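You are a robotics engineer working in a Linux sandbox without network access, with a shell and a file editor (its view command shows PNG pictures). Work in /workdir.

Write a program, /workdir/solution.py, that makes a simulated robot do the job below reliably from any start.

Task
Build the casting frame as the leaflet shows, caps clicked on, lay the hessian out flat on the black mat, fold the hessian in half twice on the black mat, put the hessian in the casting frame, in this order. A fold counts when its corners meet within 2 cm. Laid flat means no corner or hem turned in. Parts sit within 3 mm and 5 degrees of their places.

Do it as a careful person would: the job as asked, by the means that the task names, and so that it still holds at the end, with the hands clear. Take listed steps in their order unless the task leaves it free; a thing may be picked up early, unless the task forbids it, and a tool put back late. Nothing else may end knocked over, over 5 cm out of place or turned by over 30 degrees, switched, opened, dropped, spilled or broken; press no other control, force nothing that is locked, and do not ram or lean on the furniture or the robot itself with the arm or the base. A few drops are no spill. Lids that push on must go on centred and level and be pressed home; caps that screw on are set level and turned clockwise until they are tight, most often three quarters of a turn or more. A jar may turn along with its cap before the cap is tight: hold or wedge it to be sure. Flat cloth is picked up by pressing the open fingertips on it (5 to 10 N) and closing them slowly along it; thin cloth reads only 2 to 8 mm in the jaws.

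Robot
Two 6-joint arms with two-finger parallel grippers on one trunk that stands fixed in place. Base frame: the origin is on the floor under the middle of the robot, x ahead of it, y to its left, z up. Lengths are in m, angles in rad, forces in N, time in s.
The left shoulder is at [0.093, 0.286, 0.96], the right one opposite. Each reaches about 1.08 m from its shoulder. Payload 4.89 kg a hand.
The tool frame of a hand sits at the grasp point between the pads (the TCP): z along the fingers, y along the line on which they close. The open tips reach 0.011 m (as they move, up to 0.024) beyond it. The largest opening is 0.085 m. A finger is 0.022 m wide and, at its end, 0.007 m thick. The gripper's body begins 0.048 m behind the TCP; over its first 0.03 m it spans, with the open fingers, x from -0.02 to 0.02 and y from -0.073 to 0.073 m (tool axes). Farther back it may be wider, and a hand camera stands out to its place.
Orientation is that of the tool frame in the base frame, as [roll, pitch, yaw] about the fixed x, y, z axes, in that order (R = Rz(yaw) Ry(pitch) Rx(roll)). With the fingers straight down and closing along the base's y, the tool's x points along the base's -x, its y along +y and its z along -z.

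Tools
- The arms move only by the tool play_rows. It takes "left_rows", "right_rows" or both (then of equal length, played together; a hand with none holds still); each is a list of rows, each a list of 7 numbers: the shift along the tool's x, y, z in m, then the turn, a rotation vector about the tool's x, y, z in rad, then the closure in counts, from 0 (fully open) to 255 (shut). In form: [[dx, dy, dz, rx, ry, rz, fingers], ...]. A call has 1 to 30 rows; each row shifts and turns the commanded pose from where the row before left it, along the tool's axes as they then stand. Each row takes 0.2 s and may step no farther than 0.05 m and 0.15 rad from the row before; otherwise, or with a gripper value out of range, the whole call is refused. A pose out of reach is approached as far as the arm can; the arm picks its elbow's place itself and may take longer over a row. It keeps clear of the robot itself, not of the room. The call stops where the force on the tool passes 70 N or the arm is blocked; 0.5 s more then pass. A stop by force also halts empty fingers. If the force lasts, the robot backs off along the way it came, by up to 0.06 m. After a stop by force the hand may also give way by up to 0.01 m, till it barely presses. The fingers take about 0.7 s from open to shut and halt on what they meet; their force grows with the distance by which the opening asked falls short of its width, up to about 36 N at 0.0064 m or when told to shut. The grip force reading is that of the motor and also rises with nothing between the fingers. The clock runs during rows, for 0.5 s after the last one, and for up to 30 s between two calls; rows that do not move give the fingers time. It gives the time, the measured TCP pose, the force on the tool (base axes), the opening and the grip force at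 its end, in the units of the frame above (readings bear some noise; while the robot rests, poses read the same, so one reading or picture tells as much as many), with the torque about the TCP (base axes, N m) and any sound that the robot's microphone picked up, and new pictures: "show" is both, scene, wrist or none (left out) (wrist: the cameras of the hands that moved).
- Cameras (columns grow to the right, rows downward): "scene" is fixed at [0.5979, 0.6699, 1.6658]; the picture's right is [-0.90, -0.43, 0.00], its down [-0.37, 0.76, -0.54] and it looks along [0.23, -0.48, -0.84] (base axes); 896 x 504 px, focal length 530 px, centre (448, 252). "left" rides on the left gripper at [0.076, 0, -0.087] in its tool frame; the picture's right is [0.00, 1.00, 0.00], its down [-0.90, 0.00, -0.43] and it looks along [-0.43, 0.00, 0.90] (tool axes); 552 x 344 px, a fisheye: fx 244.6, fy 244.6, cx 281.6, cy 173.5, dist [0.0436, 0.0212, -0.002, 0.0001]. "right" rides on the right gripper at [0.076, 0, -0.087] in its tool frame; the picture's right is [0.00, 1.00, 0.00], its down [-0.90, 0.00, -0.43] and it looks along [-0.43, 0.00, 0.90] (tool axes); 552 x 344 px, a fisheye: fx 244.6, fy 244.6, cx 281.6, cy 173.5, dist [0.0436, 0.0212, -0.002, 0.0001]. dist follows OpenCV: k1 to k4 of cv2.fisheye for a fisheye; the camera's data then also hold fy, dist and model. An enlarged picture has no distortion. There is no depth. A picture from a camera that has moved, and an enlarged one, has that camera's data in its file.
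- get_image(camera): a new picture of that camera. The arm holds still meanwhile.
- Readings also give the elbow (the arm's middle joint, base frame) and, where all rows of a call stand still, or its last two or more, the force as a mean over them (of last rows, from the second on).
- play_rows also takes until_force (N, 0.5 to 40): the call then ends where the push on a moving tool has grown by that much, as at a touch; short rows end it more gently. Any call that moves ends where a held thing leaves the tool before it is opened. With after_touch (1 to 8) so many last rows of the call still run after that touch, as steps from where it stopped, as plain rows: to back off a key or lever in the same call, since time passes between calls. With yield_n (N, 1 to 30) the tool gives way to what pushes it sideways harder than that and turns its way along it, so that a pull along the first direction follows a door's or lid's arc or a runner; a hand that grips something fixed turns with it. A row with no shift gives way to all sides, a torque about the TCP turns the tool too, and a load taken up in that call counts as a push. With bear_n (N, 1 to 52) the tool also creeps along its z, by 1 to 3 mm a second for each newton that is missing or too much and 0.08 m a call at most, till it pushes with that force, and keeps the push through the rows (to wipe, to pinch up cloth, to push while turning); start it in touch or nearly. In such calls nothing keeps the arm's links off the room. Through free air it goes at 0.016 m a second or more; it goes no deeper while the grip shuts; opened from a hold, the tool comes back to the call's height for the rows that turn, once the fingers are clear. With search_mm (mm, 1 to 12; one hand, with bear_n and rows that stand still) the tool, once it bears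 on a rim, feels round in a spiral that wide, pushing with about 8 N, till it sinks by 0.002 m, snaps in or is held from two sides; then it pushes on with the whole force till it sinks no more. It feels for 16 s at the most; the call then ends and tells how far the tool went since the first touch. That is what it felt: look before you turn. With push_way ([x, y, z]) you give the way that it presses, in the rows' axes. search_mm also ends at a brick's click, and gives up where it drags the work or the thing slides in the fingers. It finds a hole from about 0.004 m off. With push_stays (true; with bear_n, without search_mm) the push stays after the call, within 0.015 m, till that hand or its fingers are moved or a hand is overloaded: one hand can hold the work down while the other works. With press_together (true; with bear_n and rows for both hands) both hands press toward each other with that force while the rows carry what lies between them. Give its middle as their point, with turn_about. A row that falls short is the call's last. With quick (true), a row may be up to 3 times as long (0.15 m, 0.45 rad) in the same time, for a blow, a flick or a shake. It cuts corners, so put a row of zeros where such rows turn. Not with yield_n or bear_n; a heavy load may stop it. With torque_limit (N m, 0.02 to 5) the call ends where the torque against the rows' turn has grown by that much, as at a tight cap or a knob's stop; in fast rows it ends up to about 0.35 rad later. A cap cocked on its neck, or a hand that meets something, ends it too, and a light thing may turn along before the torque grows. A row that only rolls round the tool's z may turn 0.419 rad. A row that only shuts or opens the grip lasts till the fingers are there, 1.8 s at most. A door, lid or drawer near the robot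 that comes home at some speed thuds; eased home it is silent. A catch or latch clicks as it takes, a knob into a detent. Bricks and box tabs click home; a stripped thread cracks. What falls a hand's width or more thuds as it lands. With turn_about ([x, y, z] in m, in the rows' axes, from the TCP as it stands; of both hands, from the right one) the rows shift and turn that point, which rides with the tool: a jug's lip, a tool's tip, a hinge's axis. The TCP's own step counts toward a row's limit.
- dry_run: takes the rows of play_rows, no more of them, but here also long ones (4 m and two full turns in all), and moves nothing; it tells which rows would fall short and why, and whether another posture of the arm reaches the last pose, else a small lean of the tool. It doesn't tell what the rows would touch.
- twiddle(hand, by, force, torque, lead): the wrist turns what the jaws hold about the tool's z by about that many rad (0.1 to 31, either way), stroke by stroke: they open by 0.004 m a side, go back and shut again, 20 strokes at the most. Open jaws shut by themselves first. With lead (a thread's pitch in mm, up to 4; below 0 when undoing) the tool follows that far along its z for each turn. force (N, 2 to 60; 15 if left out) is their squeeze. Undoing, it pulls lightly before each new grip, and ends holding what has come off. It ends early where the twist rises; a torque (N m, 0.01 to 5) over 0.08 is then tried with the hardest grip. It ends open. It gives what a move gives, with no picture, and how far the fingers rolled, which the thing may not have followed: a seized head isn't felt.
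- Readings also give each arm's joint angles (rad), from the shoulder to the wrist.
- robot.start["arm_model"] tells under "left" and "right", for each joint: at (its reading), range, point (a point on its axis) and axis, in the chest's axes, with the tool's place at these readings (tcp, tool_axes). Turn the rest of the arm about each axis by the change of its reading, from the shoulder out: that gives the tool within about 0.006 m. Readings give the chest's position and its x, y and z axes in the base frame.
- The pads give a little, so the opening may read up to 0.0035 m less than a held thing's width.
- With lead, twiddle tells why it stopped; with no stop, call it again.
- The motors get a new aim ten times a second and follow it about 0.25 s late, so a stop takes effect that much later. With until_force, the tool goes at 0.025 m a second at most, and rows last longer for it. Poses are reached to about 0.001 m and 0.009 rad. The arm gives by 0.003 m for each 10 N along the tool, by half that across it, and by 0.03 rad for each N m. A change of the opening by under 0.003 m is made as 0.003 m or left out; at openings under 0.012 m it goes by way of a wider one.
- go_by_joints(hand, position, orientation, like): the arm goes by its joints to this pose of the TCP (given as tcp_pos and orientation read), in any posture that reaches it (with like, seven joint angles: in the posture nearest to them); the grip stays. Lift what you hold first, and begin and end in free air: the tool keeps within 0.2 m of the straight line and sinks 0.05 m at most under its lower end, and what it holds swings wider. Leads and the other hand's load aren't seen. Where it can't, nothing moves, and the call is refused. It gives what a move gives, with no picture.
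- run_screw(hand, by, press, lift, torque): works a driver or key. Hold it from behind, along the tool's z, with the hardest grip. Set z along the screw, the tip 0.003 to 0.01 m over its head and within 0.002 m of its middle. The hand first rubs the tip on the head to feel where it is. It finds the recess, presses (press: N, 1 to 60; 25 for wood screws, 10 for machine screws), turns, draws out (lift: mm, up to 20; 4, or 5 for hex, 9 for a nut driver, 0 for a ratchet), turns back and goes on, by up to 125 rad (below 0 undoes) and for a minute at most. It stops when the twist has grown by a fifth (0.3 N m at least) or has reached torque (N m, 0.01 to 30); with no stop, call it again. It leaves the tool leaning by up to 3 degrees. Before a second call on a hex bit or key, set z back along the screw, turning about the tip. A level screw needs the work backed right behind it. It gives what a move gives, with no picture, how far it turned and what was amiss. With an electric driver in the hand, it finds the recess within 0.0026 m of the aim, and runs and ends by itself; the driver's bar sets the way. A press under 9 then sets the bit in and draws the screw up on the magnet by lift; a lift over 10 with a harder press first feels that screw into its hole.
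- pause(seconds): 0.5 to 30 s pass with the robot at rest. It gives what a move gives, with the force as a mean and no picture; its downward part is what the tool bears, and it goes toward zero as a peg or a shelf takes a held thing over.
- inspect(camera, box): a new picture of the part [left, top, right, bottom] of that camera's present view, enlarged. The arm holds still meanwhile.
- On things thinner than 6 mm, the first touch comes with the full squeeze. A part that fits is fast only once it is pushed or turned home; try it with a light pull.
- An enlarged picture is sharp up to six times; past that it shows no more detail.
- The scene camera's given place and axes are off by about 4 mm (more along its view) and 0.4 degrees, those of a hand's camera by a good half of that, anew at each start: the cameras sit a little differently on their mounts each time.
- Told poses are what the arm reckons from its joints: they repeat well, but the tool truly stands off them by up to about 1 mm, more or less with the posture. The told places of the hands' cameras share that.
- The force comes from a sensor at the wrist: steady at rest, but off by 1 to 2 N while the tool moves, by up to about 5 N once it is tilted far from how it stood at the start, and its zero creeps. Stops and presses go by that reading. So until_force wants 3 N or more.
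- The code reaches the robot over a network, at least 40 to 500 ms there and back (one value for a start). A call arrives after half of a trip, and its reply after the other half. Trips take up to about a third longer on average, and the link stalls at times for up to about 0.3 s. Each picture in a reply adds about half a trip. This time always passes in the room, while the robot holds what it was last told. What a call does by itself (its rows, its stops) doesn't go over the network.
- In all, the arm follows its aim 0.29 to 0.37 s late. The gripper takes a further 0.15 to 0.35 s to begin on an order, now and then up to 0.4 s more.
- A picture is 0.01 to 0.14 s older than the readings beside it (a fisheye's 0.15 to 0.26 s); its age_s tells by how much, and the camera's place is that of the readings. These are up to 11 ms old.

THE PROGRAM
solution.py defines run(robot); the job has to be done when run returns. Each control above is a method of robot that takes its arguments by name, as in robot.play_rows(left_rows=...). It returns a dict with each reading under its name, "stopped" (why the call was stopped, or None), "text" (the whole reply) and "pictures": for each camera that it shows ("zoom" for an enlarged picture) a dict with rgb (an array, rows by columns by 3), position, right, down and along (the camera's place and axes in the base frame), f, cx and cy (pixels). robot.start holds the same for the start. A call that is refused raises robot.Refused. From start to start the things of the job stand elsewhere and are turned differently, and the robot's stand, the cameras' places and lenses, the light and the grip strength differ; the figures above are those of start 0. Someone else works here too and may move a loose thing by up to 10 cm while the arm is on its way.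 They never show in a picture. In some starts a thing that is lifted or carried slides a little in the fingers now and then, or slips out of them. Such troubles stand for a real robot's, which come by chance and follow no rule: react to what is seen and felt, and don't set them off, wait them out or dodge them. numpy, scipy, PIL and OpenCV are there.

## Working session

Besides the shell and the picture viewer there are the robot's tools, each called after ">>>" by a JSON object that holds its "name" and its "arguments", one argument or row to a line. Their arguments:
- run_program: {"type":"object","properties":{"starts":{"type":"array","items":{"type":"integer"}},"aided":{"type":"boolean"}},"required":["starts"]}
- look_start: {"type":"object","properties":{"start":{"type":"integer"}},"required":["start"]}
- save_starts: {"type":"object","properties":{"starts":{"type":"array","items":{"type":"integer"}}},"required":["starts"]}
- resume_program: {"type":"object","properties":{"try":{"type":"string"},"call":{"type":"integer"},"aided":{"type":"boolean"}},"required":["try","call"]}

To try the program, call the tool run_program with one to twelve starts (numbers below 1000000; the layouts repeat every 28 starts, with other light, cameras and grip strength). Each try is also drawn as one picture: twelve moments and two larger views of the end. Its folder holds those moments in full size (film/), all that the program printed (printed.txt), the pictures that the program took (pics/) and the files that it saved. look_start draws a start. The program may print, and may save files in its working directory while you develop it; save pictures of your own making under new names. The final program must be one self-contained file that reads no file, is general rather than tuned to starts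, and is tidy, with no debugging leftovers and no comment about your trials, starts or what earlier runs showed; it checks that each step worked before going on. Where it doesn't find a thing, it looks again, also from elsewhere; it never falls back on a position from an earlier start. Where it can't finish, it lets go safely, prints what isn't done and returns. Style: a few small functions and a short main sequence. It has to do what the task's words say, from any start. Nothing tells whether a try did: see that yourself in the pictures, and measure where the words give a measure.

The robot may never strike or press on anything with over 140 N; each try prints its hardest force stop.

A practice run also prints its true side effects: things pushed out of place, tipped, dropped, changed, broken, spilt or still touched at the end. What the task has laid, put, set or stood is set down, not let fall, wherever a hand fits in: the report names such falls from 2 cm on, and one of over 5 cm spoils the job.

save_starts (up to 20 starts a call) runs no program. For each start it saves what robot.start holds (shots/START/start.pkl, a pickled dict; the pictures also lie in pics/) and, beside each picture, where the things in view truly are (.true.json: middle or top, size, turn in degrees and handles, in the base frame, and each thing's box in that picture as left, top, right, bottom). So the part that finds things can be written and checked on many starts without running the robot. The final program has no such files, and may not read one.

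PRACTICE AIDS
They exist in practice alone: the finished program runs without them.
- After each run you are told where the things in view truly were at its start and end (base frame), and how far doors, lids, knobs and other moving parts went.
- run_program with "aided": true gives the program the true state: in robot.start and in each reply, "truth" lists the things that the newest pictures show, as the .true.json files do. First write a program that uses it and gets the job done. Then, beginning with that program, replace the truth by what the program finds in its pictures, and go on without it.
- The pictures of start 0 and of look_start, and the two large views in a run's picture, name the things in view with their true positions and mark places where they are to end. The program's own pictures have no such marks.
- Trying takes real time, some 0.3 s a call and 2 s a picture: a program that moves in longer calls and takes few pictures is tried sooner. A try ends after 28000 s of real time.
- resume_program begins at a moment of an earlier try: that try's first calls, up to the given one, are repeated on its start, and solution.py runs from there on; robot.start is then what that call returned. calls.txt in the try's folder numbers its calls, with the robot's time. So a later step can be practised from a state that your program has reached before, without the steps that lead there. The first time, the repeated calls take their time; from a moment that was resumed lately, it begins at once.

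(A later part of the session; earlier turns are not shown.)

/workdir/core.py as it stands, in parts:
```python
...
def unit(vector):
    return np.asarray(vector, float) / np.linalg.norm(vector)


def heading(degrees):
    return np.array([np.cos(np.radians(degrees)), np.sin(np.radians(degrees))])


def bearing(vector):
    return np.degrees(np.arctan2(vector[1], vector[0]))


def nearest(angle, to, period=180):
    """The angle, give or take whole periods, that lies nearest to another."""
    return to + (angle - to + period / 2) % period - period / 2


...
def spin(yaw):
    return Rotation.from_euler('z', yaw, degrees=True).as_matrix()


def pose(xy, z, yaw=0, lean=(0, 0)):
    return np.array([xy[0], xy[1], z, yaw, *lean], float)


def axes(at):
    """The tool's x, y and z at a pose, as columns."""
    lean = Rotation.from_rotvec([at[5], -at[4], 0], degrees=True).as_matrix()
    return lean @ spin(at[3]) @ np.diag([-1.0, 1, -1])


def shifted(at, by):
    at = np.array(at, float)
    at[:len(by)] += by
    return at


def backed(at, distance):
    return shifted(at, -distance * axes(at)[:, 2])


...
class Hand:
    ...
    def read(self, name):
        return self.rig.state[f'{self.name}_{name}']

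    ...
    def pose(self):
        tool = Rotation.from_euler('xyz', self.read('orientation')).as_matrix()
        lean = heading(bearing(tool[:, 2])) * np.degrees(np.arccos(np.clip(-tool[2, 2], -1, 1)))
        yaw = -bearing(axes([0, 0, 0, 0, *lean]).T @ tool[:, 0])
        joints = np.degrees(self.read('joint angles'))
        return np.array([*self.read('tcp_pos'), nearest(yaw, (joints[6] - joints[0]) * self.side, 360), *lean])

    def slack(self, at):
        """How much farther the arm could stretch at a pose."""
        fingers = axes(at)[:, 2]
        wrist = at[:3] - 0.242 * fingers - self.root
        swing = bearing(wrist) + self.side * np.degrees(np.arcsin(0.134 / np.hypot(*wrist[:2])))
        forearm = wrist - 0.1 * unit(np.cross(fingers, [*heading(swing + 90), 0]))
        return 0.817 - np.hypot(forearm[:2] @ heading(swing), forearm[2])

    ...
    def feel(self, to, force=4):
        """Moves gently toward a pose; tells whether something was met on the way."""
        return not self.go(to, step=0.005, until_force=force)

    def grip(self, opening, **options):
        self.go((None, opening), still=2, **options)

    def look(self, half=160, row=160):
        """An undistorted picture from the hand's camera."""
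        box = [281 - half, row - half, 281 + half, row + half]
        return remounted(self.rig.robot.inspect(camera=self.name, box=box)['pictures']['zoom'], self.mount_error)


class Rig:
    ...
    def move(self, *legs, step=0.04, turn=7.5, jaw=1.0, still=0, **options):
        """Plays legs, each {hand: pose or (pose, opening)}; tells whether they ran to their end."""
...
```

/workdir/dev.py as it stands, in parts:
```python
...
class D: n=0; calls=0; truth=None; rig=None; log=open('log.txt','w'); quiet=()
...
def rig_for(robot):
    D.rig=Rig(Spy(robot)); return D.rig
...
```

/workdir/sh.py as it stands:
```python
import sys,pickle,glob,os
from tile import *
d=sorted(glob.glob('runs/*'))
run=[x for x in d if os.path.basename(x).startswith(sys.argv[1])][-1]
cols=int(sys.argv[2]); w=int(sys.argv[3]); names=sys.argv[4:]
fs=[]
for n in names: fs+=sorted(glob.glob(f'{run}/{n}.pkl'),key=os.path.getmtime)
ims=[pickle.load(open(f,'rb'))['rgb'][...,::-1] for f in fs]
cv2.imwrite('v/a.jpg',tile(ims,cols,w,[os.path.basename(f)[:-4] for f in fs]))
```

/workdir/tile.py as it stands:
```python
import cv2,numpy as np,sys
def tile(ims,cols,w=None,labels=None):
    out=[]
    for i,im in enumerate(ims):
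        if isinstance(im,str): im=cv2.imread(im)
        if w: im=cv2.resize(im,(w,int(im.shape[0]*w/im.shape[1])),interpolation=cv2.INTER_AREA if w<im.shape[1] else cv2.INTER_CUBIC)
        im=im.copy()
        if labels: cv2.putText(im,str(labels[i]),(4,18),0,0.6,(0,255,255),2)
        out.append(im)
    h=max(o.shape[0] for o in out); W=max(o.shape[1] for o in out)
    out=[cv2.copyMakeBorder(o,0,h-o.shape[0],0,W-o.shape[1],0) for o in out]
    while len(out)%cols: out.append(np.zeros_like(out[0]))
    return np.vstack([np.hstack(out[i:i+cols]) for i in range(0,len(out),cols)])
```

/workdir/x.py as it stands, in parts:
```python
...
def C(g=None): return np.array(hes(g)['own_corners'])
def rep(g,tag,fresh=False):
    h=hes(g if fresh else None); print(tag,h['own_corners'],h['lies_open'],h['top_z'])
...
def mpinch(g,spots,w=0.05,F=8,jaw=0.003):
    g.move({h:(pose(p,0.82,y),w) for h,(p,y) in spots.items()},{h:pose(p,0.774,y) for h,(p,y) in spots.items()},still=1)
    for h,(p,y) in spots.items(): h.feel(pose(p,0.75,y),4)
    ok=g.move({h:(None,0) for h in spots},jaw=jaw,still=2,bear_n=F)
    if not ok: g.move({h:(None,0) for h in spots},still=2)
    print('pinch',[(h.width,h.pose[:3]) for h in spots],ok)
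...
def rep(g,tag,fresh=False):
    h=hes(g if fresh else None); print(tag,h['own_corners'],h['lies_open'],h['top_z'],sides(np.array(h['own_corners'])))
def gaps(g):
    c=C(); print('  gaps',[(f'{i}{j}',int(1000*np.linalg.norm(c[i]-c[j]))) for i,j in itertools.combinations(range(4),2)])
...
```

View /workdir/v/a.jpg

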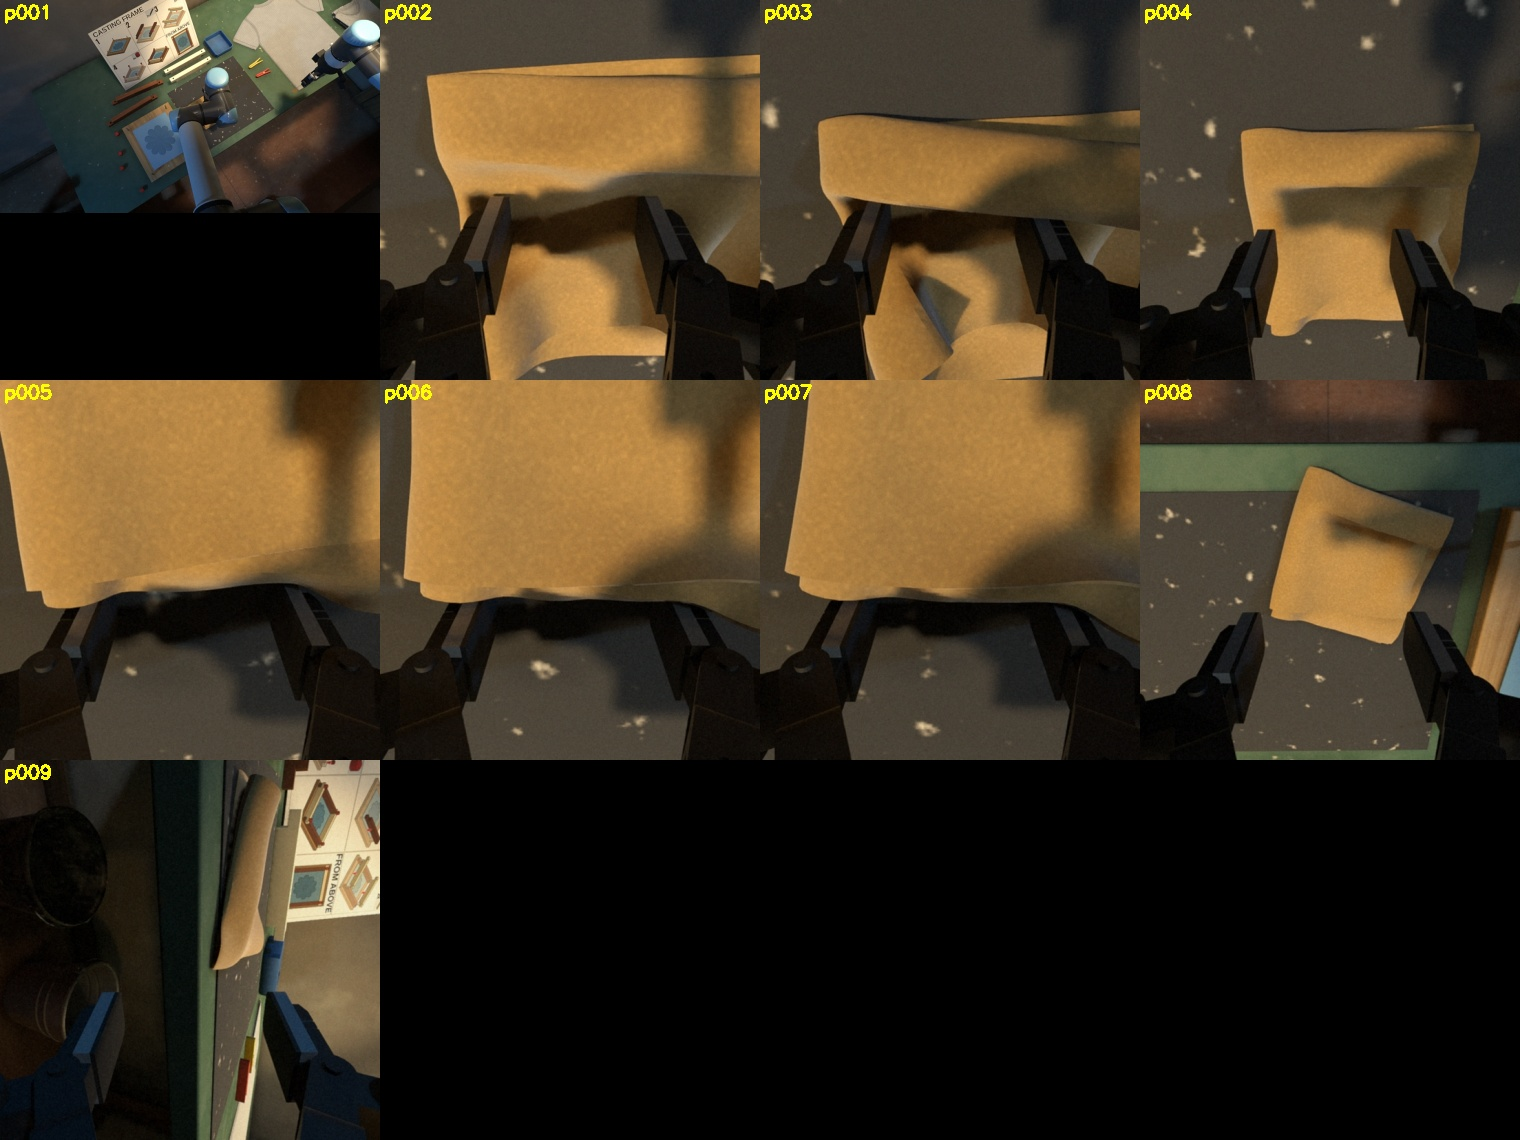

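```bash
cd /workdir && cat > /tmp/r.py <<'E'
import sys; sys.path.insert(0,'/workdir')
from core import *
class H(Hand):
    def __init__(s,side): s.side=side; s.root=np.array([0.06,0.42*side,0.96])
L,R=H(1),H(-1)
for n,h in(('L',L),('R',R)):
  for x in (0.66,0.83,0.88):
    print(n,x,[ (y,ly,round(h.slack(pose((x,y),0.772,0,(0,ly))),3)) for y,ly in((-0.015,0),(-0.08,35),(-0.04,35),(0.05,-35),(0.0,-35))])
  for y in(-0.08,-0.015,0.05): print(n,'flip end',y,[(lx,round(h.slack(pose((0.81,y),0.772,-90,(lx,0))),3)) for lx in(0,-10,-20,-30)])
E
python3 /tmp/r.py; cat runs/039_start10/printed.txt | cut -c1-220; python3 - <<'E'
import pickle
s=pickle.load(open('/workdir/shots/0/start.pkl','rb'))
for j in s['arm_model']['left'] if isinstance(s['arm_model']['left'],list) else s['arm_model']['left'].items(): print(j)
E
```

```text
L 0.66 [(-0.015, 0, np.float64(0.186)), (-0.08, 35, np.float64(0.041)), (-0.04, 35, np.float64(0.071)), (0.05, -35, np.float64(0.288)), (0.0, -35, np.float64(0.267))]
L 0.83 [(-0.015, 0, np.float64(0.041)), (-0.08, 35, np.float64(-0.082)), (-0.04, 35, np.float64(-0.056)), (0.05, -35, np.float64(0.124)), (0.0, -35, np.float64(0.107))]
L 0.88 [(-0.015, 0, np.float64(-0.003)), (-0.08, 35, np.float64(-0.121)), (-0.04, 35, np.float64(-0.096)), (0.05, -35, np.float64(0.075)), (0.0, -35, np.float64(0.06))]
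L flip end -0.08 [(0, np.float64(0.024)), (-10, np.float64(-0.014)), (-20, np.float64(-0.053)), (-30, np.float64(-0.093))]
L flip end -0.015 [(0, np.float64(0.058)), (-10, np.float64(0.019)), (-20, np.float64(-0.021)), (-30, np.float64(-0.062))]
L flip end 0.05 [(0, np.float64(0.089)), (-10, np.float64(0.049)), (-20, np.float64(0.007)), (-30, np.float64(-0.035))]
R 0.66 [(-0.015, 0, np.float64(0.203)), (-0.08, 35, np.float64(0.298)), (-0.04, 35, np.float64(0.284)), (0.05, -35, np.float64(0.064)), (0.0, -35, np.float64(0.1))]
R 0.83 [(-0.015, 0, np.float64(0.055)), (-0.08, 35, np.float64(0.132)), (-0.04, 35, np.float64(0.121)), (0.05, -35, np.float64(-0.062)), (0.0, -35, np.float64(-0.031))]
R 0.88 [(-0.015, 0, np.float64(0.01)), (-0.08, 35, np.float64(0.083)), (-0.04, 35, np.float64(0.072)), (0.05, -35, np.float64(-0.102)), (0.0, -35, np.float64(-0.072))]
R flip end -0.08 [(0, np.float64(0.102)), (-10, np.float64(0.061)), (-20, np.float64(0.018)), (-30, np.float64(-0.024))]
R flip end -0.015 [(0, np.float64(0.073)), (-10, np.float64(0.033)), (-20, np.float64(-0.008)), (-30, np.float64(-0.049))]
R flip end 0.05 [(0, np.float64(0.04)), (-10, np.float64(0.002)), (-20, np.float64(-0.038)), (-30, np.float64(-0.078))]
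0.7663 0.7667
drag [[0.905, 0.124, 0.743], [0.91, -0.13, 0.743], [0.637, -0.14, 0.742], [0.634, 0.113, 0.743]] 1.0 0.751 [0.254 0.273 0.253 0.271]
smooth [[0.901, 0.127, 0.743], [0.907, -0.128, 0.743], [0.634, -0.138, 0.744], [0.631, 0.113, 0.743]] 1.0 0.75 [0.255 0.273 0.251 0.27 ]
pinch [(0.0024, array([0.7674, 0.0947, 0.7669])), (0.0024, array([ 0.7706, -0.1084,  0.767 ]))] True
pinched [[0.889, 0.124, 0.743], [0.891, -0.13, 0.743], [0.653, -0.141, 0.744], [0.648, 0.114, 0.743]] 0.89 0.76 [0.254 0.238 0.255 0.241]
hang [[0.84, 0.122, 0.756], [0.855, -0.13, 0.757], [0.835, -0.134, 0.758], [0.841, 0.116, 0.76]] 0.09 0.893 [0.252 0.02  0.25  0.007]
down [[0.841, 0.123, 0.744], [0.845, -0.129, 0.743], [0.836, -0.137, 0.743], [0.832, 0.118, 0.744]] 0.51 0.767 [0.252 0.012 0.255 0.01 ]
end [[0.841, 0.123, 0.744], [0.845, -0.129, 0.743], [0.836, -0.137, 0.743], [0.832, 0.118, 0.743]] 0.52 0.759 [0.252 0.012 0.255 0.01 ]
('at', [-0.24278, 0.19548, 0.0, 1.61321, 1.80886, 1.57062, -0.24278])
('range', [[-2.96706, 2.96706], [-1.65806, 1.95477], [0.0, 0.0], [0.03491, 2.86234], [-1.15192, 4.76475], [-2.96706, 2.96706], [-3.05433, 3.05433]])
('point', [[0.06, 0.42, 0.0], [0.0932, 0.286, 0.0], [0.0932, 0.286, 0.0], [0.1418, 0.433, 0.4169], [0.5116, 0.5246, 0.3246], [0.5421, 0.4013, 0.3246], [0.6392, 0.4254, 0.2246]])
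('axis', [[0.0, 0.0, -1.0], [-0.2404, 0.9707, 0.0], [0.0, 0.0, 0.0], [-0.2404, 0.9707, 0.0], [0.2404, -0.9707, 0.0], [0.9707, 0.2404, 0.0003], [-0.0003, 0.0002, 1.0]])
('slides', [False, False, False, False, False, False, False])
('tcp', [0.6393, 0.4253, 0.0826])
('tool_axes', [[-1.0, -0.0001, -0.0003], [-0.0001, 1.0, -0.0002], [0.0003, -0.0002, -1.0]])
```

```bash
cd /workdir && cat >> x.py <<'E'
def foldx(g,c,w=0.05,F=8,inset=0.028,bias=0):
    L,R=g.left,g.right
    a,b=(c[2]+c[3])[:2]/2,(c[0]+c[1])[:2]/2; u=unit(b-a); yaw=bearing(u); v=heading(yaw+90)
    g.move({L:pose((0.62,0.05),0.86,0),R:pose((0.86,-0.1),0.86,0)})
    mpinch(g,{L:(a+inset*u+bias*v,yaw),R:(b-inset*u+bias*v,yaw)},w=w,F=F); d=C(g)-c; print('moved',d[:,1])
    s={L:L.pose,R:R.pose}
    at=lambda d,z,lean=0:{h:pose(s[h][:2]+d*v,z,s[h][3],lean*v) for h in s}
    g.move(at(0,0.89),at(0.08,0.895),step=0.015,still=2); rep(g,'hang',True)
    g.move(at(0.07,0.875),at(0.02,0.835,10),at(-0.03,0.797,25),at(-0.05,0.775,35),at(-0.06,0.773,35),step=0.015,still=1); print('calls',D.calls)
    g.move({h:(None,0.025) for h in s},still=2)
    g.move(at(-0.09,0.80,35),at(-0.09,0.86,0)); over(g); rep(g,'fold1'); c=C(); print('  e1',(c[0]-c[1])*1000,(c[3]-c[2])*1000)
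def over(g):
    L,R=g.left,g.right
    g.move({L:pose((0.60,0.3),0.95,0),R:(pose((0.73,-0.02),0.98,0),OPEN)},still=2); return R.look(135,150)
E
cat > solution.py <<'E'
import sys; sys.path.insert(0,'/workdir')
from x import *
def run(robot):
    g=rig_for(robot); L,R=g.left,g.right
    c=C(g); foldx(g,c); c=C()
    x=max(c[:2,0])+0.022; y=c[0,1]-0.068; ln=(12,0)
    R.go((pose((x,y),0.82,0,ln),0.08),pose((x,y),0.772,0,ln),still=1); R.feel(pose((x,y),0.745,0,ln),3); print(R.pose)
    for k in range(2):
        R.go(shifted(R.pose,(-0.044,0)),step=0.006,bear_n=2); R.look(120,190); rep(g,'push'); print(R.pose[:3],R.read('force'))
    R.go(shifted(R.pose,(0.02,0,0.003)),shifted(R.pose,(0.02,0,0.06)),pose((0.68,0.0),0.95,0),still=1); R.look(135,150); rep(g,'up')
E
```

```text
(no output)
```

>>> {"name": "resume_program", "arguments": {
  "try": "039_start10",
  "call": 39,
  "aided": true
}}

```text
start 10: the program ran to its end; ended at 109 s after 22 calls; force stops 0; side effects: none; picture: runs/046_start10/film.png
truly, at the start (base frame, m): long fence middle [0.953, 0.342, 0.758], turned -88.0 degrees; short fence middle [0.98, 0.02, 0.758], turned -90.0 degrees; long fence middle [1.017, 0.282, 0.758], turned -96.0 degrees; short fence middle [1.03, 0.02, 0.758], turned -90.0 degrees; pin cap middle [0.634, 0.468, 0.749], turned 38.0 degrees; pin cap middle [0.753, 0.497, 0.749], turned 8.0 degrees; pin cap middle [0.811, 0.475, 0.749], turned 1.0 degrees; pin cap middle [0.893, 0.449, 0.749], turned -10.0 degrees; hessian middle [0.782, -0.016, 0.759], its own corners [[0.764, 0.093, 0.743], [0.796, -0.004, 0.743], [0.867, -0.114, 0.743], [0.679, -0.031, 0.743]], 35% lying open; black mat top [0.785, -0.015, 0.742], turned -90.0 degrees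; casting frame top [0.77, 0.305, 0.761], turned -90.0 degrees; red peg middle [0.79, -0.26, 0.748], turned -95.0 degrees; yellow peg middle [0.85, -0.26, 0.748], turned -86.0 degrees
truly, at the end (base frame, m): long fence middle [0.953, 0.342, 0.758], turned -88.0 degrees; short fence middle [0.98, 0.02, 0.758], turned -90.0 degrees; long fence middle [1.017, 0.282, 0.758], turned -96.0 degrees; short fence middle [1.03, 0.02, 0.758], turned -90.0 degrees; pin cap middle [0.634, 0.468, 0.749], turned 38.0 degrees; pin cap middle [0.753, 0.497, 0.749], turned 8.0 degrees; pin cap middle [0.811, 0.475, 0.749], turned 1.0 degrees; pin cap middle [0.893, 0.449, 0.749], turned -10.0 degrees; hessian middle [0.755, -0.003, 0.747], its own corners [[0.859, 0.068, 0.745], [0.85, 0.066, 0.743], [0.626, 0.046, 0.743], [0.63, 0.046, 0.745]], 44% lying open; black mat top [0.785, -0.015, 0.742], turned -90.0 degrees; casting frame top [0.77, 0.305, 0.761], turned -90.0 degrees; red peg middle [0.79, -0.26, 0.748], turned -95.0 degrees; yellow peg middle [0.85, -0.26, 0.748], turned -86.0 degrees; blue tin middle [1.03, -0.17, 0.757], turned -90.0 degrees
pinch [(0.002, array([ 0.6608, -0.0115,  0.7668])), (0.002, array([ 0.8767, -0.0014,  0.7668]))] True
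moved [-0.017  0.017  0.018 -0.017]
hang [[0.904, 0.081, 0.759], [0.9, 0.078, 0.757], [0.632, 0.046, 0.759], [0.636, 0.065, 0.757]] 0.12 0.883 [0.005 0.27  0.02  0.268]
calls 10
fold1 [[0.906, 0.064, 0.744], [0.899, 0.062, 0.743], [0.626, 0.046, 0.743], [0.631, 0.049, 0.744]] 0.51 0.758 [0.007 0.273 0.006 0.275]
  e1 [7. 2. 1.] [5. 3. 1.]
[ 0.9278 -0.0044  0.7559 -0.0135 12.2613  0.087 ]
push [[0.877, 0.064, 0.743], [0.874, 0.062, 0.743], [0.626, 0.046, 0.743], [0.631, 0.049, 0.744]] 0.47 0.764 [0.004 0.249 0.006 0.246]
[ 0.8862 -0.0044  0.7564] [6.3, 0.2, 6.9]
push [[0.833, 0.064, 0.743], [0.831, 0.062, 0.744], [0.626, 0.046, 0.743], [0.63, 0.046, 0.745]] 0.39 0.773 [0.003 0.206 0.004 0.204]
[ 0.8428 -0.0045  0.7562] [8.0, 1.2, 7.2]
up [[0.859, 0.068, 0.745], [0.85, 0.066, 0.743], [0.626, 0.046, 0.743], [0.63, 0.046, 0.745]] 0.44 0.772 [0.009 0.225 0.004 0.23 ]
```

```bash
cd /workdir && python3 sh.py 046 4 380 'p00[4-9]'; cat runs/046*/log.txt
```

```text
(no output)
```

View /workdir/v/a.jpg

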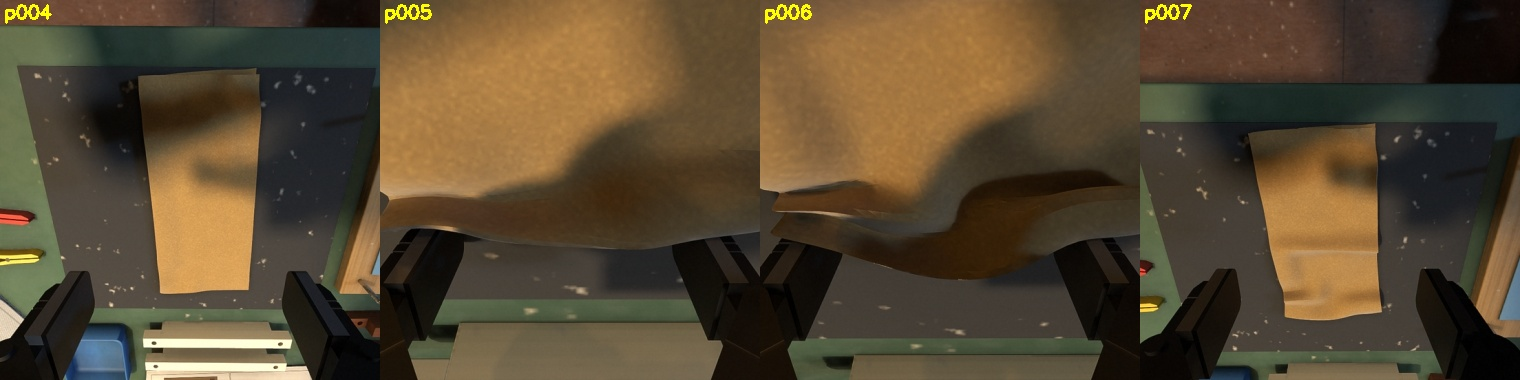

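```bash
cd /workdir && sed -n 47,52p runs/046_start10/calls.txt; cat >> x.py <<'E'
EDGE=0.59; Z=0.743
def tipat(x,y,z,lean,yaw=-90):
    return backed(pose((x,y),z,yaw,(lean,0)),TIP)
def facegrip(g,h,y,lean=72,z=Z,yaw=-90):
    at=tipat(EDGE-0.006,y,z,lean,yaw)
    h.go((pose((0.50,y),0.87,yaw,(40,0)),0.06),backed(at,0.06),still=1); h.look(110,170)
    h.go(at,step=0.015,still=1); h.look(110,170); h.grip(0,jaw=0.008); h.look(110,170); print('face',h.width,h.read('force'))
E
cat > solution.py <<'E'
import sys; sys.path.insert(0,'/workdir')
from x import *
def run(robot):
    g=rig_for(robot); L,R=g.left,g.right
    s={L:L.pose,R:R.pose}
    g.move({h:shifted(s[h],(-0.074,0)) for h in s},step=0.012,still=1)
    g.move({h:(None,0.025) for h in s},still=2)
    g.move({h:shifted(s[h],(-0.074,-0.03,0.027)) for h in s},{h:pose(s[h][:2]+(-0.074,-0.03),0.86) for h in s})
    g.move({L:pose((0.55,0.2),0.92,-45),R:(pose((0.68,-0.02),0.98,0),OPEN)},still=2); R.look(135,150); rep(g,'slid'); c=C()
    R.go(pose((0.68,-0.3),0.98,0))
    y=c[3,1]-0.065
    facegrip(g,L,y); print('calls',D.calls)
    T=lambda x,z,l:tipat(x,y,Z+z,l)
    L.go(T(0.60,0.04,60),T(0.66,0.14,35),T(0.72,0.22,10),T(0.74,0.275,0),T(0.63,0.275,0),step=0.015,still=3); rep(g,'hang',True); L.look(150,172)
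    L.go(T(0.63,0.25,0),T(0.68,0.225,0),T(0.74,0.18,0),T(0.79,0.125,0),step=0.012,still=1); rep(g,'half',True); L.look(150,172); c=C(); print('calls',D.calls)
    xe=(c[0,0]+c[1,0])/2
    L.go(T(0.75,0.10,15),T(0.71,0.065,35),T(xe+0.033,0.03,48),T(xe+0.029,0.018,50),step=0.012,still=1); L.look(120,172); rep(g,'over'); print('calls',D.calls)
    L.go((None,0.012),still=2); L.go(shifted(L.pose,(-0.04,0,0.005)),step=0.01); L.look(120,172)
    L.go(pose((0.55,y),0.86,-90,(30,0))); over(g); rep(g,'fold2'); gaps(g)
E
```

```text
47 84.1 s play_rows
48 84.2 s get_image
49 88.2 s play_rows
50 90.2 s play_rows
51 92.4 s play_rows
52 95.7 s play_rows
```

>>> {"name": "resume_program", "arguments": {
  "try": "046_start10",
  "call": 49,
  "aided": true
}}

```text
start 10: the program ran to its end; ended at 138 s after 27 calls; force stops 0; side effects: none; picture: runs/047_start10/film.png
truly, at the start (base frame, m): long fence middle [0.953, 0.342, 0.758], turned -88.0 degrees; short fence middle [0.98, 0.02, 0.758], turned -90.0 degrees; long fence middle [1.017, 0.282, 0.758], turned -96.0 degrees; short fence middle [1.03, 0.02, 0.758], turned -90.0 degrees; pin cap middle [0.634, 0.468, 0.749], turned 38.0 degrees; pin cap middle [0.753, 0.497, 0.749], turned 8.0 degrees; pin cap middle [0.811, 0.475, 0.749], turned 1.0 degrees; pin cap middle [0.893, 0.449, 0.749], turned -10.0 degrees; hessian middle [0.782, -0.016, 0.759], its own corners [[0.764, 0.093, 0.743], [0.796, -0.004, 0.743], [0.867, -0.114, 0.743], [0.679, -0.031, 0.743]], 35% lying open; black mat top [0.785, -0.015, 0.742], turned -90.0 degrees; casting frame top [0.77, 0.305, 0.761], turned -90.0 degrees; red peg middle [0.79, -0.26, 0.748], turned -95.0 degrees; yellow peg middle [0.85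, -0.26, 0.748], turned -86.0 degrees
truly, at the end (base frame, m): long fence middle [0.953, 0.342, 0.758], turned -88.0 degrees; short fence middle [0.98, 0.02, 0.758], turned -90.0 degrees; long fence middle [1.017, 0.282, 0.758], turned -96.0 degrees; short fence middle [1.03, 0.02, 0.758], turned -90.0 degrees; pin cap middle [0.634, 0.468, 0.749], turned 38.0 degrees; pin cap middle [0.753, 0.497, 0.749], turned 8.0 degrees; pin cap middle [0.811, 0.475, 0.749], turned 1.0 degrees; pin cap middle [0.893, 0.449, 0.749], turned -10.0 degrees; hessian middle [0.705, -0.028, 0.749], its own corners [[0.655, 0.037, 0.745], [0.642, 0.036, 0.743], [0.656, 0.004, 0.747], [0.666, 0.019, 0.746]], 27% lying open; black mat top [0.785, -0.015, 0.742], turned -90.0 degrees; casting frame top [0.77, 0.305, 0.761], turned -90.0 degrees; red peg middle [0.79, -0.26, 0.748], turned -95.0 degrees; yellow peg middle [0.85, -0.26, 0.748], turned -86.0 degrees; blue tin middle [1.03, -0.17, 0.757], turned -90.0 degrees
slid [[0.835, 0.057, 0.745], [0.833, 0.054, 0.743], [0.574, 0.04, 0.715], [0.569, 0.044, 0.72]] 0.51 0.756 [0.004 0.261 0.008 0.267]
face 0.0028 [-0.5, -3.8, -1.0]
calls 12
hang [[0.635, 0.04, 0.763], [0.635, 0.037, 0.768], [0.586, 0.011, 1.018], [0.593, 0.022, 1.03]] 0.07 1.045 [0.006 0.256 0.018 0.271]
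half [[0.655, 0.037, 0.745], [0.642, 0.036, 0.743], [0.749, 0.018, 0.868], [0.758, 0.031, 0.875]] 0.3 0.895 [0.013 0.166 0.017 0.166]
calls 19
over [[0.655, 0.037, 0.745], [0.642, 0.036, 0.743], [0.672, 0.003, 0.747], [0.667, 0.019, 0.746]] 0.27 0.779 [0.013 0.045 0.017 0.022]
calls 21
fold2 [[0.655, 0.037, 0.745], [0.642, 0.036, 0.743], [0.656, 0.004, 0.747], [0.666, 0.019, 0.746]] 0.27 0.775 [0.013 0.035 0.018 0.021]
  gaps [('01', 13), ('02', 33), ('03', 21), ('12', 35), ('13', 29), ('23', 18)]
```

```bash
cd /workdir && python3 sh.py 047 4 380 'p00[1-46]' p008 p009 'p01*'; cat runs/047*/log.txt
```

```text
(no output)
```

View /workdir/v/a.jpg

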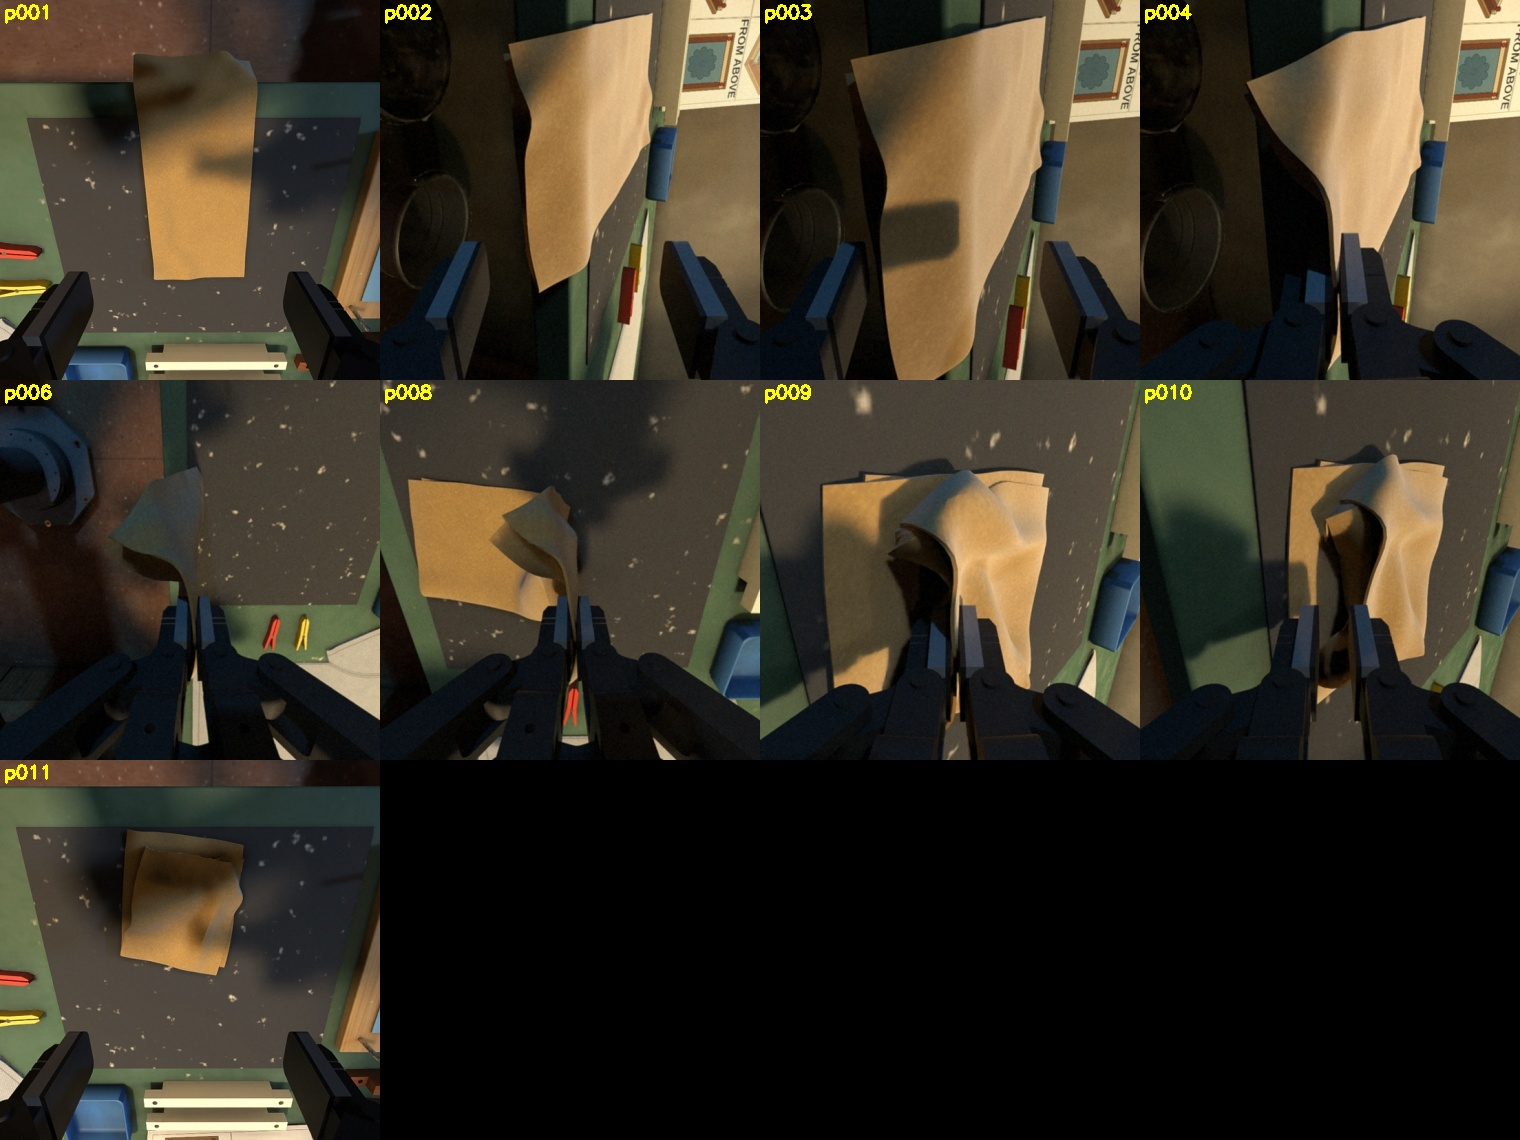

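```bash
cd /workdir && cat >> x.py <<'E'
def pose_of(p,tool,yaw0):
    lean = heading(bearing(tool[:, 2])) * np.degrees(np.arccos(np.clip(-tool[2, 2], -1, 1)))
    return np.array([*p,nearest(-bearing(axes([0,0,0,0,*lean]).T@tool[:,0]),yaw0,360),*lean])
def pair(g,mid,z,span,lean,turn=0,splay=12):
    out={}
    for h in (g.left,g.right):
        tool=spin(turn)@Rotation.from_euler('xy',(-h.side*splay,-lean),degrees=True).as_matrix()@axes(pose((0,0),0,-90*h.side))
        tip=np.r_[np.array(mid)+h.side*span/2*heading(turn+90),z]
        out[h]=pose_of(tip-TIP*tool[:,2],tool,turn-90*h.side)
    return out
def opened(P,w): return {h:(p,w) for h,p in P.items()}
def facegrip2(g,y,span,lean=68):
    L,R=g.left,g.right
    at=pair(g,(EDGE-0.007,y),Z,span,lean)
    g.move(opened(pair(g,(0.52,y),0.87,span+0.1,40),0.06),{h:backed(p,0.05) for h,p in at.items()},still=1)
    print(g.move(at,step=0.015,still=1)); L.look(110,170); g.move({h:(None,0) for h in at},jaw=0.008,still=2); L.look(110,170); print('face',L.width,R.width,L.read('force'),R.read('force'),L.pose,R.pose)
E
cat > solution.py <<'E'
import sys; sys.path.insert(0,'/workdir')
from x import *
def run(robot):
    g=rig_for(robot); L,R=g.left,g.right
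    y=-0.022; span=0.095
    R.go(pose((0.55,-0.2),0.92,45))
    facegrip2(g,y,span); print('calls',D.calls)
    T=lambda x,z,l:pair(g,(x,y),Z+z,span,l)
    g.move(T(0.60,0.04,60),T(0.66,0.14,35),T(0.72,0.22,10),T(0.74,0.275,0),T(0.63,0.275,0),step=0.015,still=3); rep(g,'hang',True); L.look(150,172)
    g.move(T(0.63,0.25,0),T(0.68,0.225,0),T(0.74,0.18,0),T(0.79,0.125,0),step=0.012,still=1); rep(g,'half',True); L.look(150,172); c=C(); print('calls',D.calls)
    xe=(c[0,0]+c[1,0])/2
    g.move(T(0.75,0.10,15),T(0.71,0.065,35),T(xe+0.033,0.03,48),T(xe+0.027,0.016,50),step=0.012,still=1); L.look(120,172); rep(g,'over'); print('calls',D.calls)
    g.move({L:(None,0.012),R:(None,0.012)},still=2); g.move({h:shifted(h.pose,(-0.04,0,0.005)) for h in(L,R)},step=0.01); L.look(120,172)
    g.move(pair(g,(0.55,y),0.86,0.3,20),{L:pose((0.6,0.3),0.95,-45),R:pose((0.6,-0.2),0.95,45)}); over(g); rep(g,'fold2'); gaps(g)
E
sed -n 50,56p runs/047_start10/calls.txt
```

```text
50 90.6 s play_rows
51 92.6 s play_rows
52 94.8 s play_rows
53 97.6 s play_rows
54 97.7 s inspect
55 100.1 s play_rows
56 103.9 s play_rows
```

>>> {"name": "resume_program", "arguments": {
  "try": "047_start10",
  "call": 54,
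  "aided": true
}}

```text
start 10: the program ran to its end; ended at 149 s after 21 calls; force stops 0; side effects: none; picture: runs/048_start10/film.png
truly, at the start (base frame, m): long fence middle [0.953, 0.342, 0.758], turned -88.0 degrees; short fence middle [0.98, 0.02, 0.758], turned -90.0 degrees; long fence middle [1.017, 0.282, 0.758], turned -96.0 degrees; short fence middle [1.03, 0.02, 0.758], turned -90.0 degrees; pin cap middle [0.634, 0.468, 0.749], turned 38.0 degrees; pin cap middle [0.753, 0.497, 0.749], turned 8.0 degrees; pin cap middle [0.811, 0.475, 0.749], turned 1.0 degrees; pin cap middle [0.893, 0.449, 0.749], turned -10.0 degrees; hessian middle [0.782, -0.016, 0.759], its own corners [[0.764, 0.093, 0.743], [0.796, -0.004, 0.743], [0.867, -0.114, 0.743], [0.679, -0.031, 0.743]], 35% lying open; black mat top [0.785, -0.015, 0.742], turned -90.0 degrees; casting frame top [0.77, 0.305, 0.761], turned -90.0 degrees; red peg middle [0.79, -0.26, 0.748], turned -95.0 degrees; yellow peg middle [0.85, -0.26, 0.748], turned -86.0 degrees
truly, at the end (base frame, m): long fence middle [0.953, 0.342, 0.758], turned -88.0 degrees; short fence middle [0.98, 0.02, 0.758], turned -90.0 degrees; long fence middle [1.017, 0.282, 0.758], turned -96.0 degrees; short fence middle [1.03, 0.02, 0.758], turned -90.0 degrees; pin cap middle [0.634, 0.468, 0.749], turned 38.0 degrees; pin cap middle [0.753, 0.497, 0.749], turned 8.0 degrees; pin cap middle [0.811, 0.475, 0.749], turned 1.0 degrees; pin cap middle [0.893, 0.449, 0.749], turned -10.0 degrees; hessian middle [0.662, 0.002, 0.751], its own corners [[0.611, 0.071, 0.742], [0.592, 0.058, 0.741], [0.591, 0.033, 0.741], [0.596, 0.036, 0.761]], 27% lying open; black mat top [0.785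, -0.015, 0.742], turned -90.0 degrees; casting frame top [0.77, 0.305, 0.761], turned -90.0 degrees; red peg middle [0.79, -0.26, 0.748], turned -95.0 degrees; yellow peg middle [0.85, -0.26, 0.748], turned -86.0 degrees; blue tin middle [1.03, -0.17, 0.757], turned -90.0 degrees
True
face 0.0028 0.002 [0.1, -3.7, 4.0] [4.2, 0.6, 4.9] [  0.5614   0.0292   0.753  -98.1581  67.1051 -15.4313] [ 0.562  -0.0742  0.753  98.1188 67.1008 15.4576]
calls 6
hang [[0.619, 0.078, 0.767], [0.617, 0.062, 0.757], [0.616, 0.039, 1.011], [0.632, 0.037, 1.025]] 0.08 1.038 [0.019 0.255 0.021 0.262]
half [[0.621, 0.078, 0.743], [0.611, 0.059, 0.743], [0.772, 0.038, 0.863], [0.788, 0.036, 0.876]] 0.32 0.889 [0.021 0.202 0.021 0.218]
calls 13
over [[0.617, 0.073, 0.743], [0.606, 0.064, 0.741], [0.63, 0.036, 0.751], [0.637, 0.036, 0.765]] 0.27 0.775 [0.014 0.038 0.016 0.047]
calls 15
fold2 [[0.611, 0.071, 0.742], [0.592, 0.058, 0.741], [0.591, 0.033, 0.741], [0.596, 0.036, 0.761]] 0.27 0.776 [0.023 0.025 0.021 0.043]
  gaps [('01', 23), ('02', 42), ('03', 42), ('12', 25), ('13', 30), ('23', 20)]
```

```bash
cd /workdir && python3 sh.py 048 4 380 'p00[124]' 'p00[6-9]'; cat runs/048*/log.txt
```

```text
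(no output)
```

View /workdir/v/a.jpg

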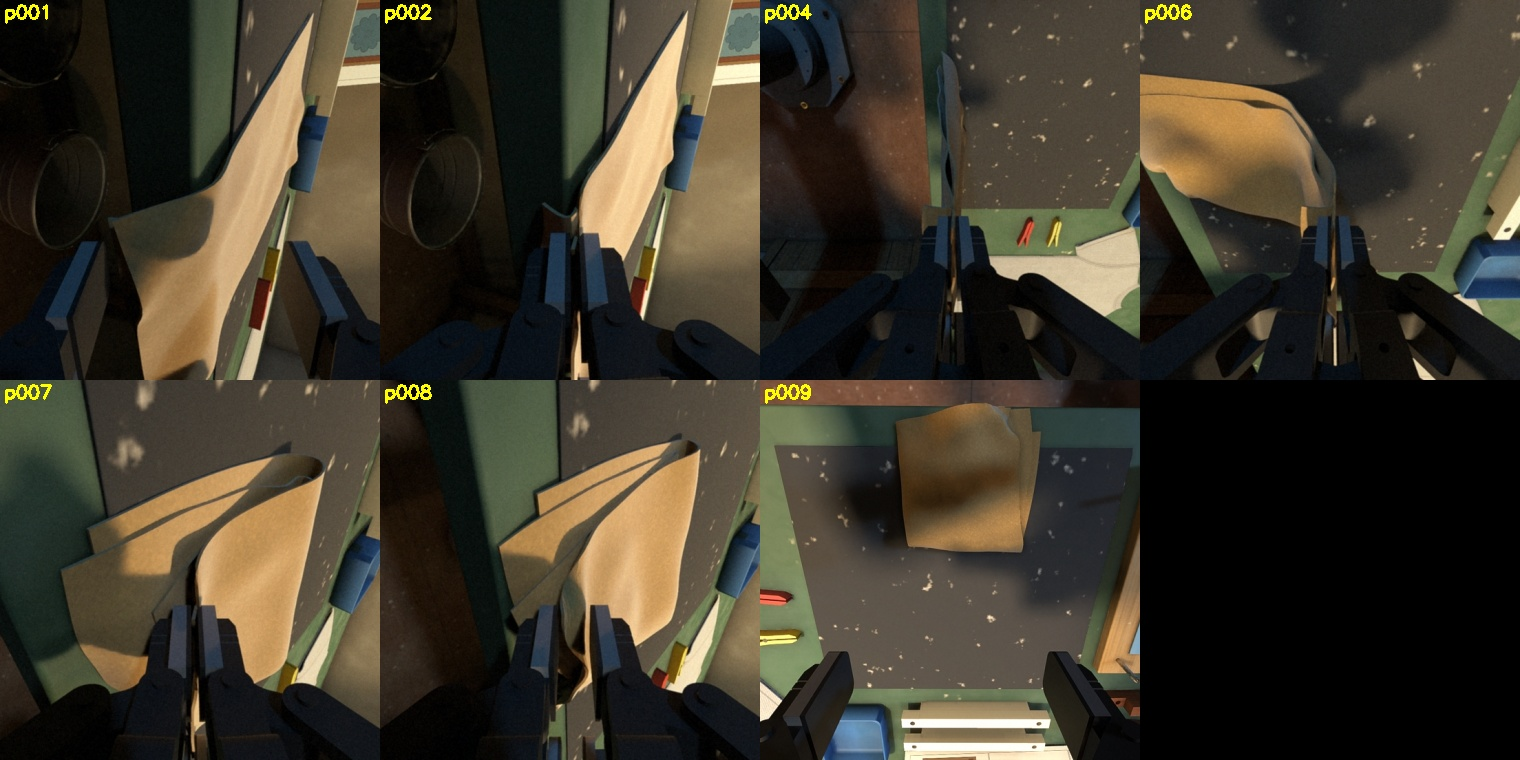

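```bash
cd /workdir && cat runs/042_start10/solution.py; cut -c1-200 runs/042_start10/printed.txt; python3 sh.py 042 4 380 'p0*'
```

```text
import sys; sys.path.insert(0,'/workdir')
from x import *
def run(robot):
    g=rig_for(robot); L,R=g.left,g.right
    R.go(pose((0.62,-0.3),0.95,0)); L.go(pose((0.78,0.05),0.88,0)); L.look(110,130)
    cpinch(L,(0.777,-0.008),90,0,din=0.038,dout=0.008,tilt=7,z0=0.83); near(L); rep(g,'pinched'); gaps(g)
    s=L.pose
    L.go(pose((0.777,0.06),0.83),pose((0.777,0.08),0.90),pose((0.777,0.09),0.94),step=0.015,still=2); L.look(150,172); rep(g,'hang')
    L.go(pose((0.77,0.365),0.94),step=0.02,still=3); scene(g,(0.77,0.33,0.82),75)
    L.go(pose((0.77,0.365),0.895),pose((0.77,0.345),0.865),pose((0.77,0.31),0.825),pose((0.77,0.28),0.795),step=0.012,still=1); L.look(120,172); rep(g,'down')
    L.go((shifted(L.pose,(0,-0.015)),0.03),still=2); L.look(120,172)
    L.go(shifted(L.pose,(0,0,0.05)),(pose((0.79,0.305),0.90,0),OPEN),still=1); L.look(110,130); rep(g,'end'); gaps(g)
pinch left z 0.7660 w 0.002 0.002 True [0.7767 0.026  0.7679]
pinched [[0.845, 0.135, 0.743], [0.844, 0.131, 0.748], [0.836, 0.117, 0.751], [0.837, 0.128, 0.743]] 0.25 0.768 [0.006 0.016 0.014 0.011]
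  gaps [('01', 6), ('02', 21), ('03', 10), ('12', 16), ('13', 9), ('23', 13)]
hang [[0.804, 0.112, 0.743], [0.804, 0.114, 0.744], [0.843, 0.088, 0.823], [0.832, 0.076, 0.788]] 0.13 0.93 [0.002 0.092 0.039 0.064]
down [[0.786, 0.236, 0.765], [0.749, 0.279, 0.762], [0.826, 0.366, 0.762], [0.82, 0.373, 0.762]] 0.24 0.81 [0.057 0.116 0.009 0.141]
end [[0.784, 0.235, 0.762], [0.749, 0.279, 0.762], [0.837, 0.364, 0.762], [0.82, 0.375, 0.762]] 0.26 0.812 [0.056 0.122 0.02  0.145]
  gaps [('01', 56), ('02', 139), ('03', 144), ('12', 122), ('13', 119), ('23', 20)]
```

View /workdir/v/a.jpg

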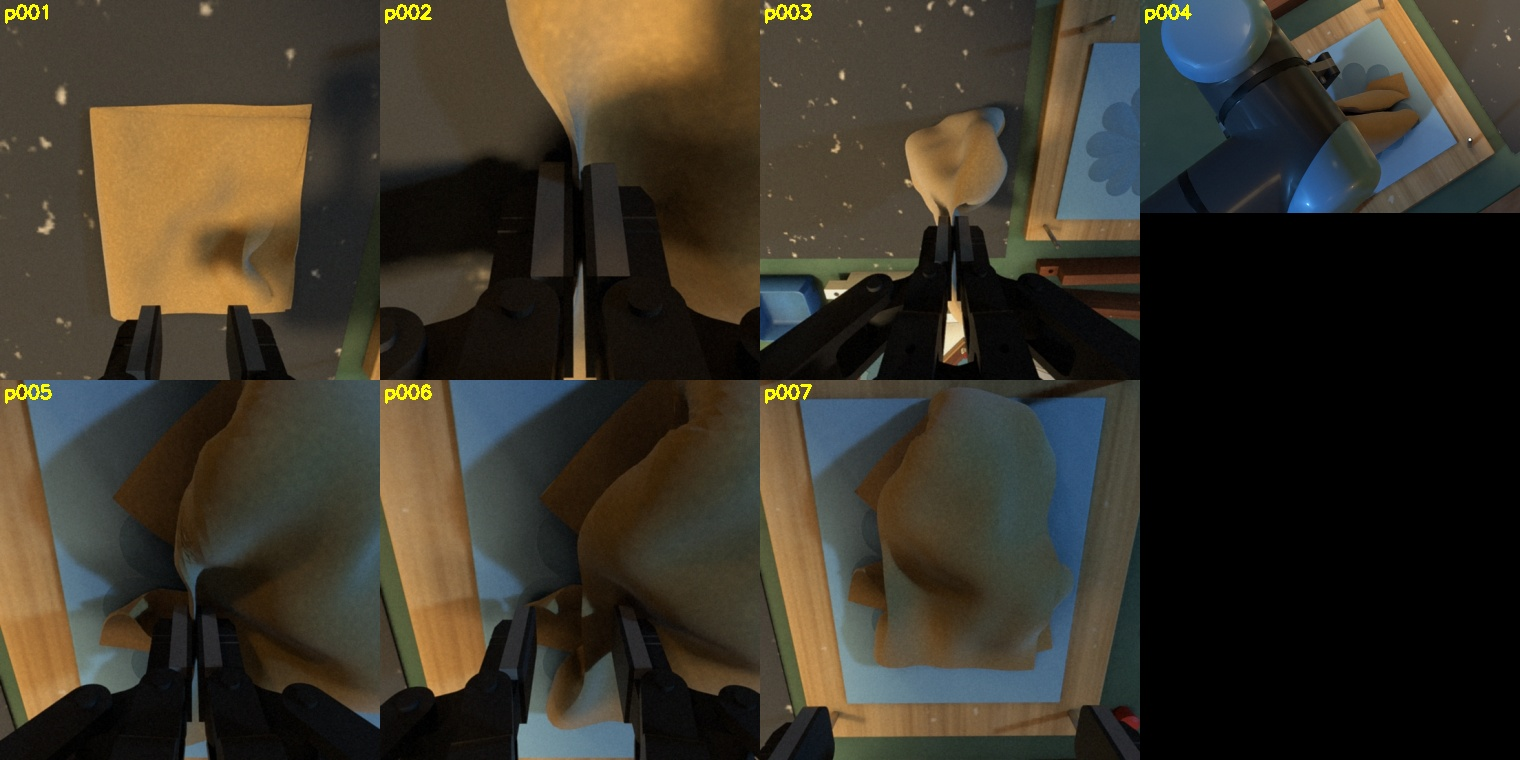

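```bash
cd /workdir && cat > solution.py <<'E'
import sys; sys.path.insert(0,'/workdir')
from x import *
def run(robot):
    g=rig_for(robot); L,R=g.left,g.right
    y=L.pose[1]; c=C(g); print(c); xe=c[:2,0].mean()
    T=lambda x,z,l,k=0:tipat(x,y+0.013*k,Z+z,l)
    L.go(T(0.60,0.03,62,0.1),T(0.635,0.062,45,0.25),T(0.69,0.08,20,0.5),T(0.745,0.065,0,0.75),T(0.785,0.04,-8,0.9),T(xe-0.028,0.013,-10,1),step=0.012,still=1); L.look(110,172); rep(g,'over'); print('calls',D.calls,L.pose)
    L.go((shifted(L.pose,(0.008,0)),0.016),still=2); L.look(110,172); rep(g,'open')
    L.go(shifted(L.pose,(0.03,0,-0.002)),step=0.006,still=1); L.look(110,172); rep(g,'comb')
    L.go(shifted(L.pose,(0,0,0.05)),pose((0.7,0.2),0.92,-45)); over(g); rep(g,'fold2'); gaps(g); print('calls',D.calls)
E
```

```text
(no output)
```

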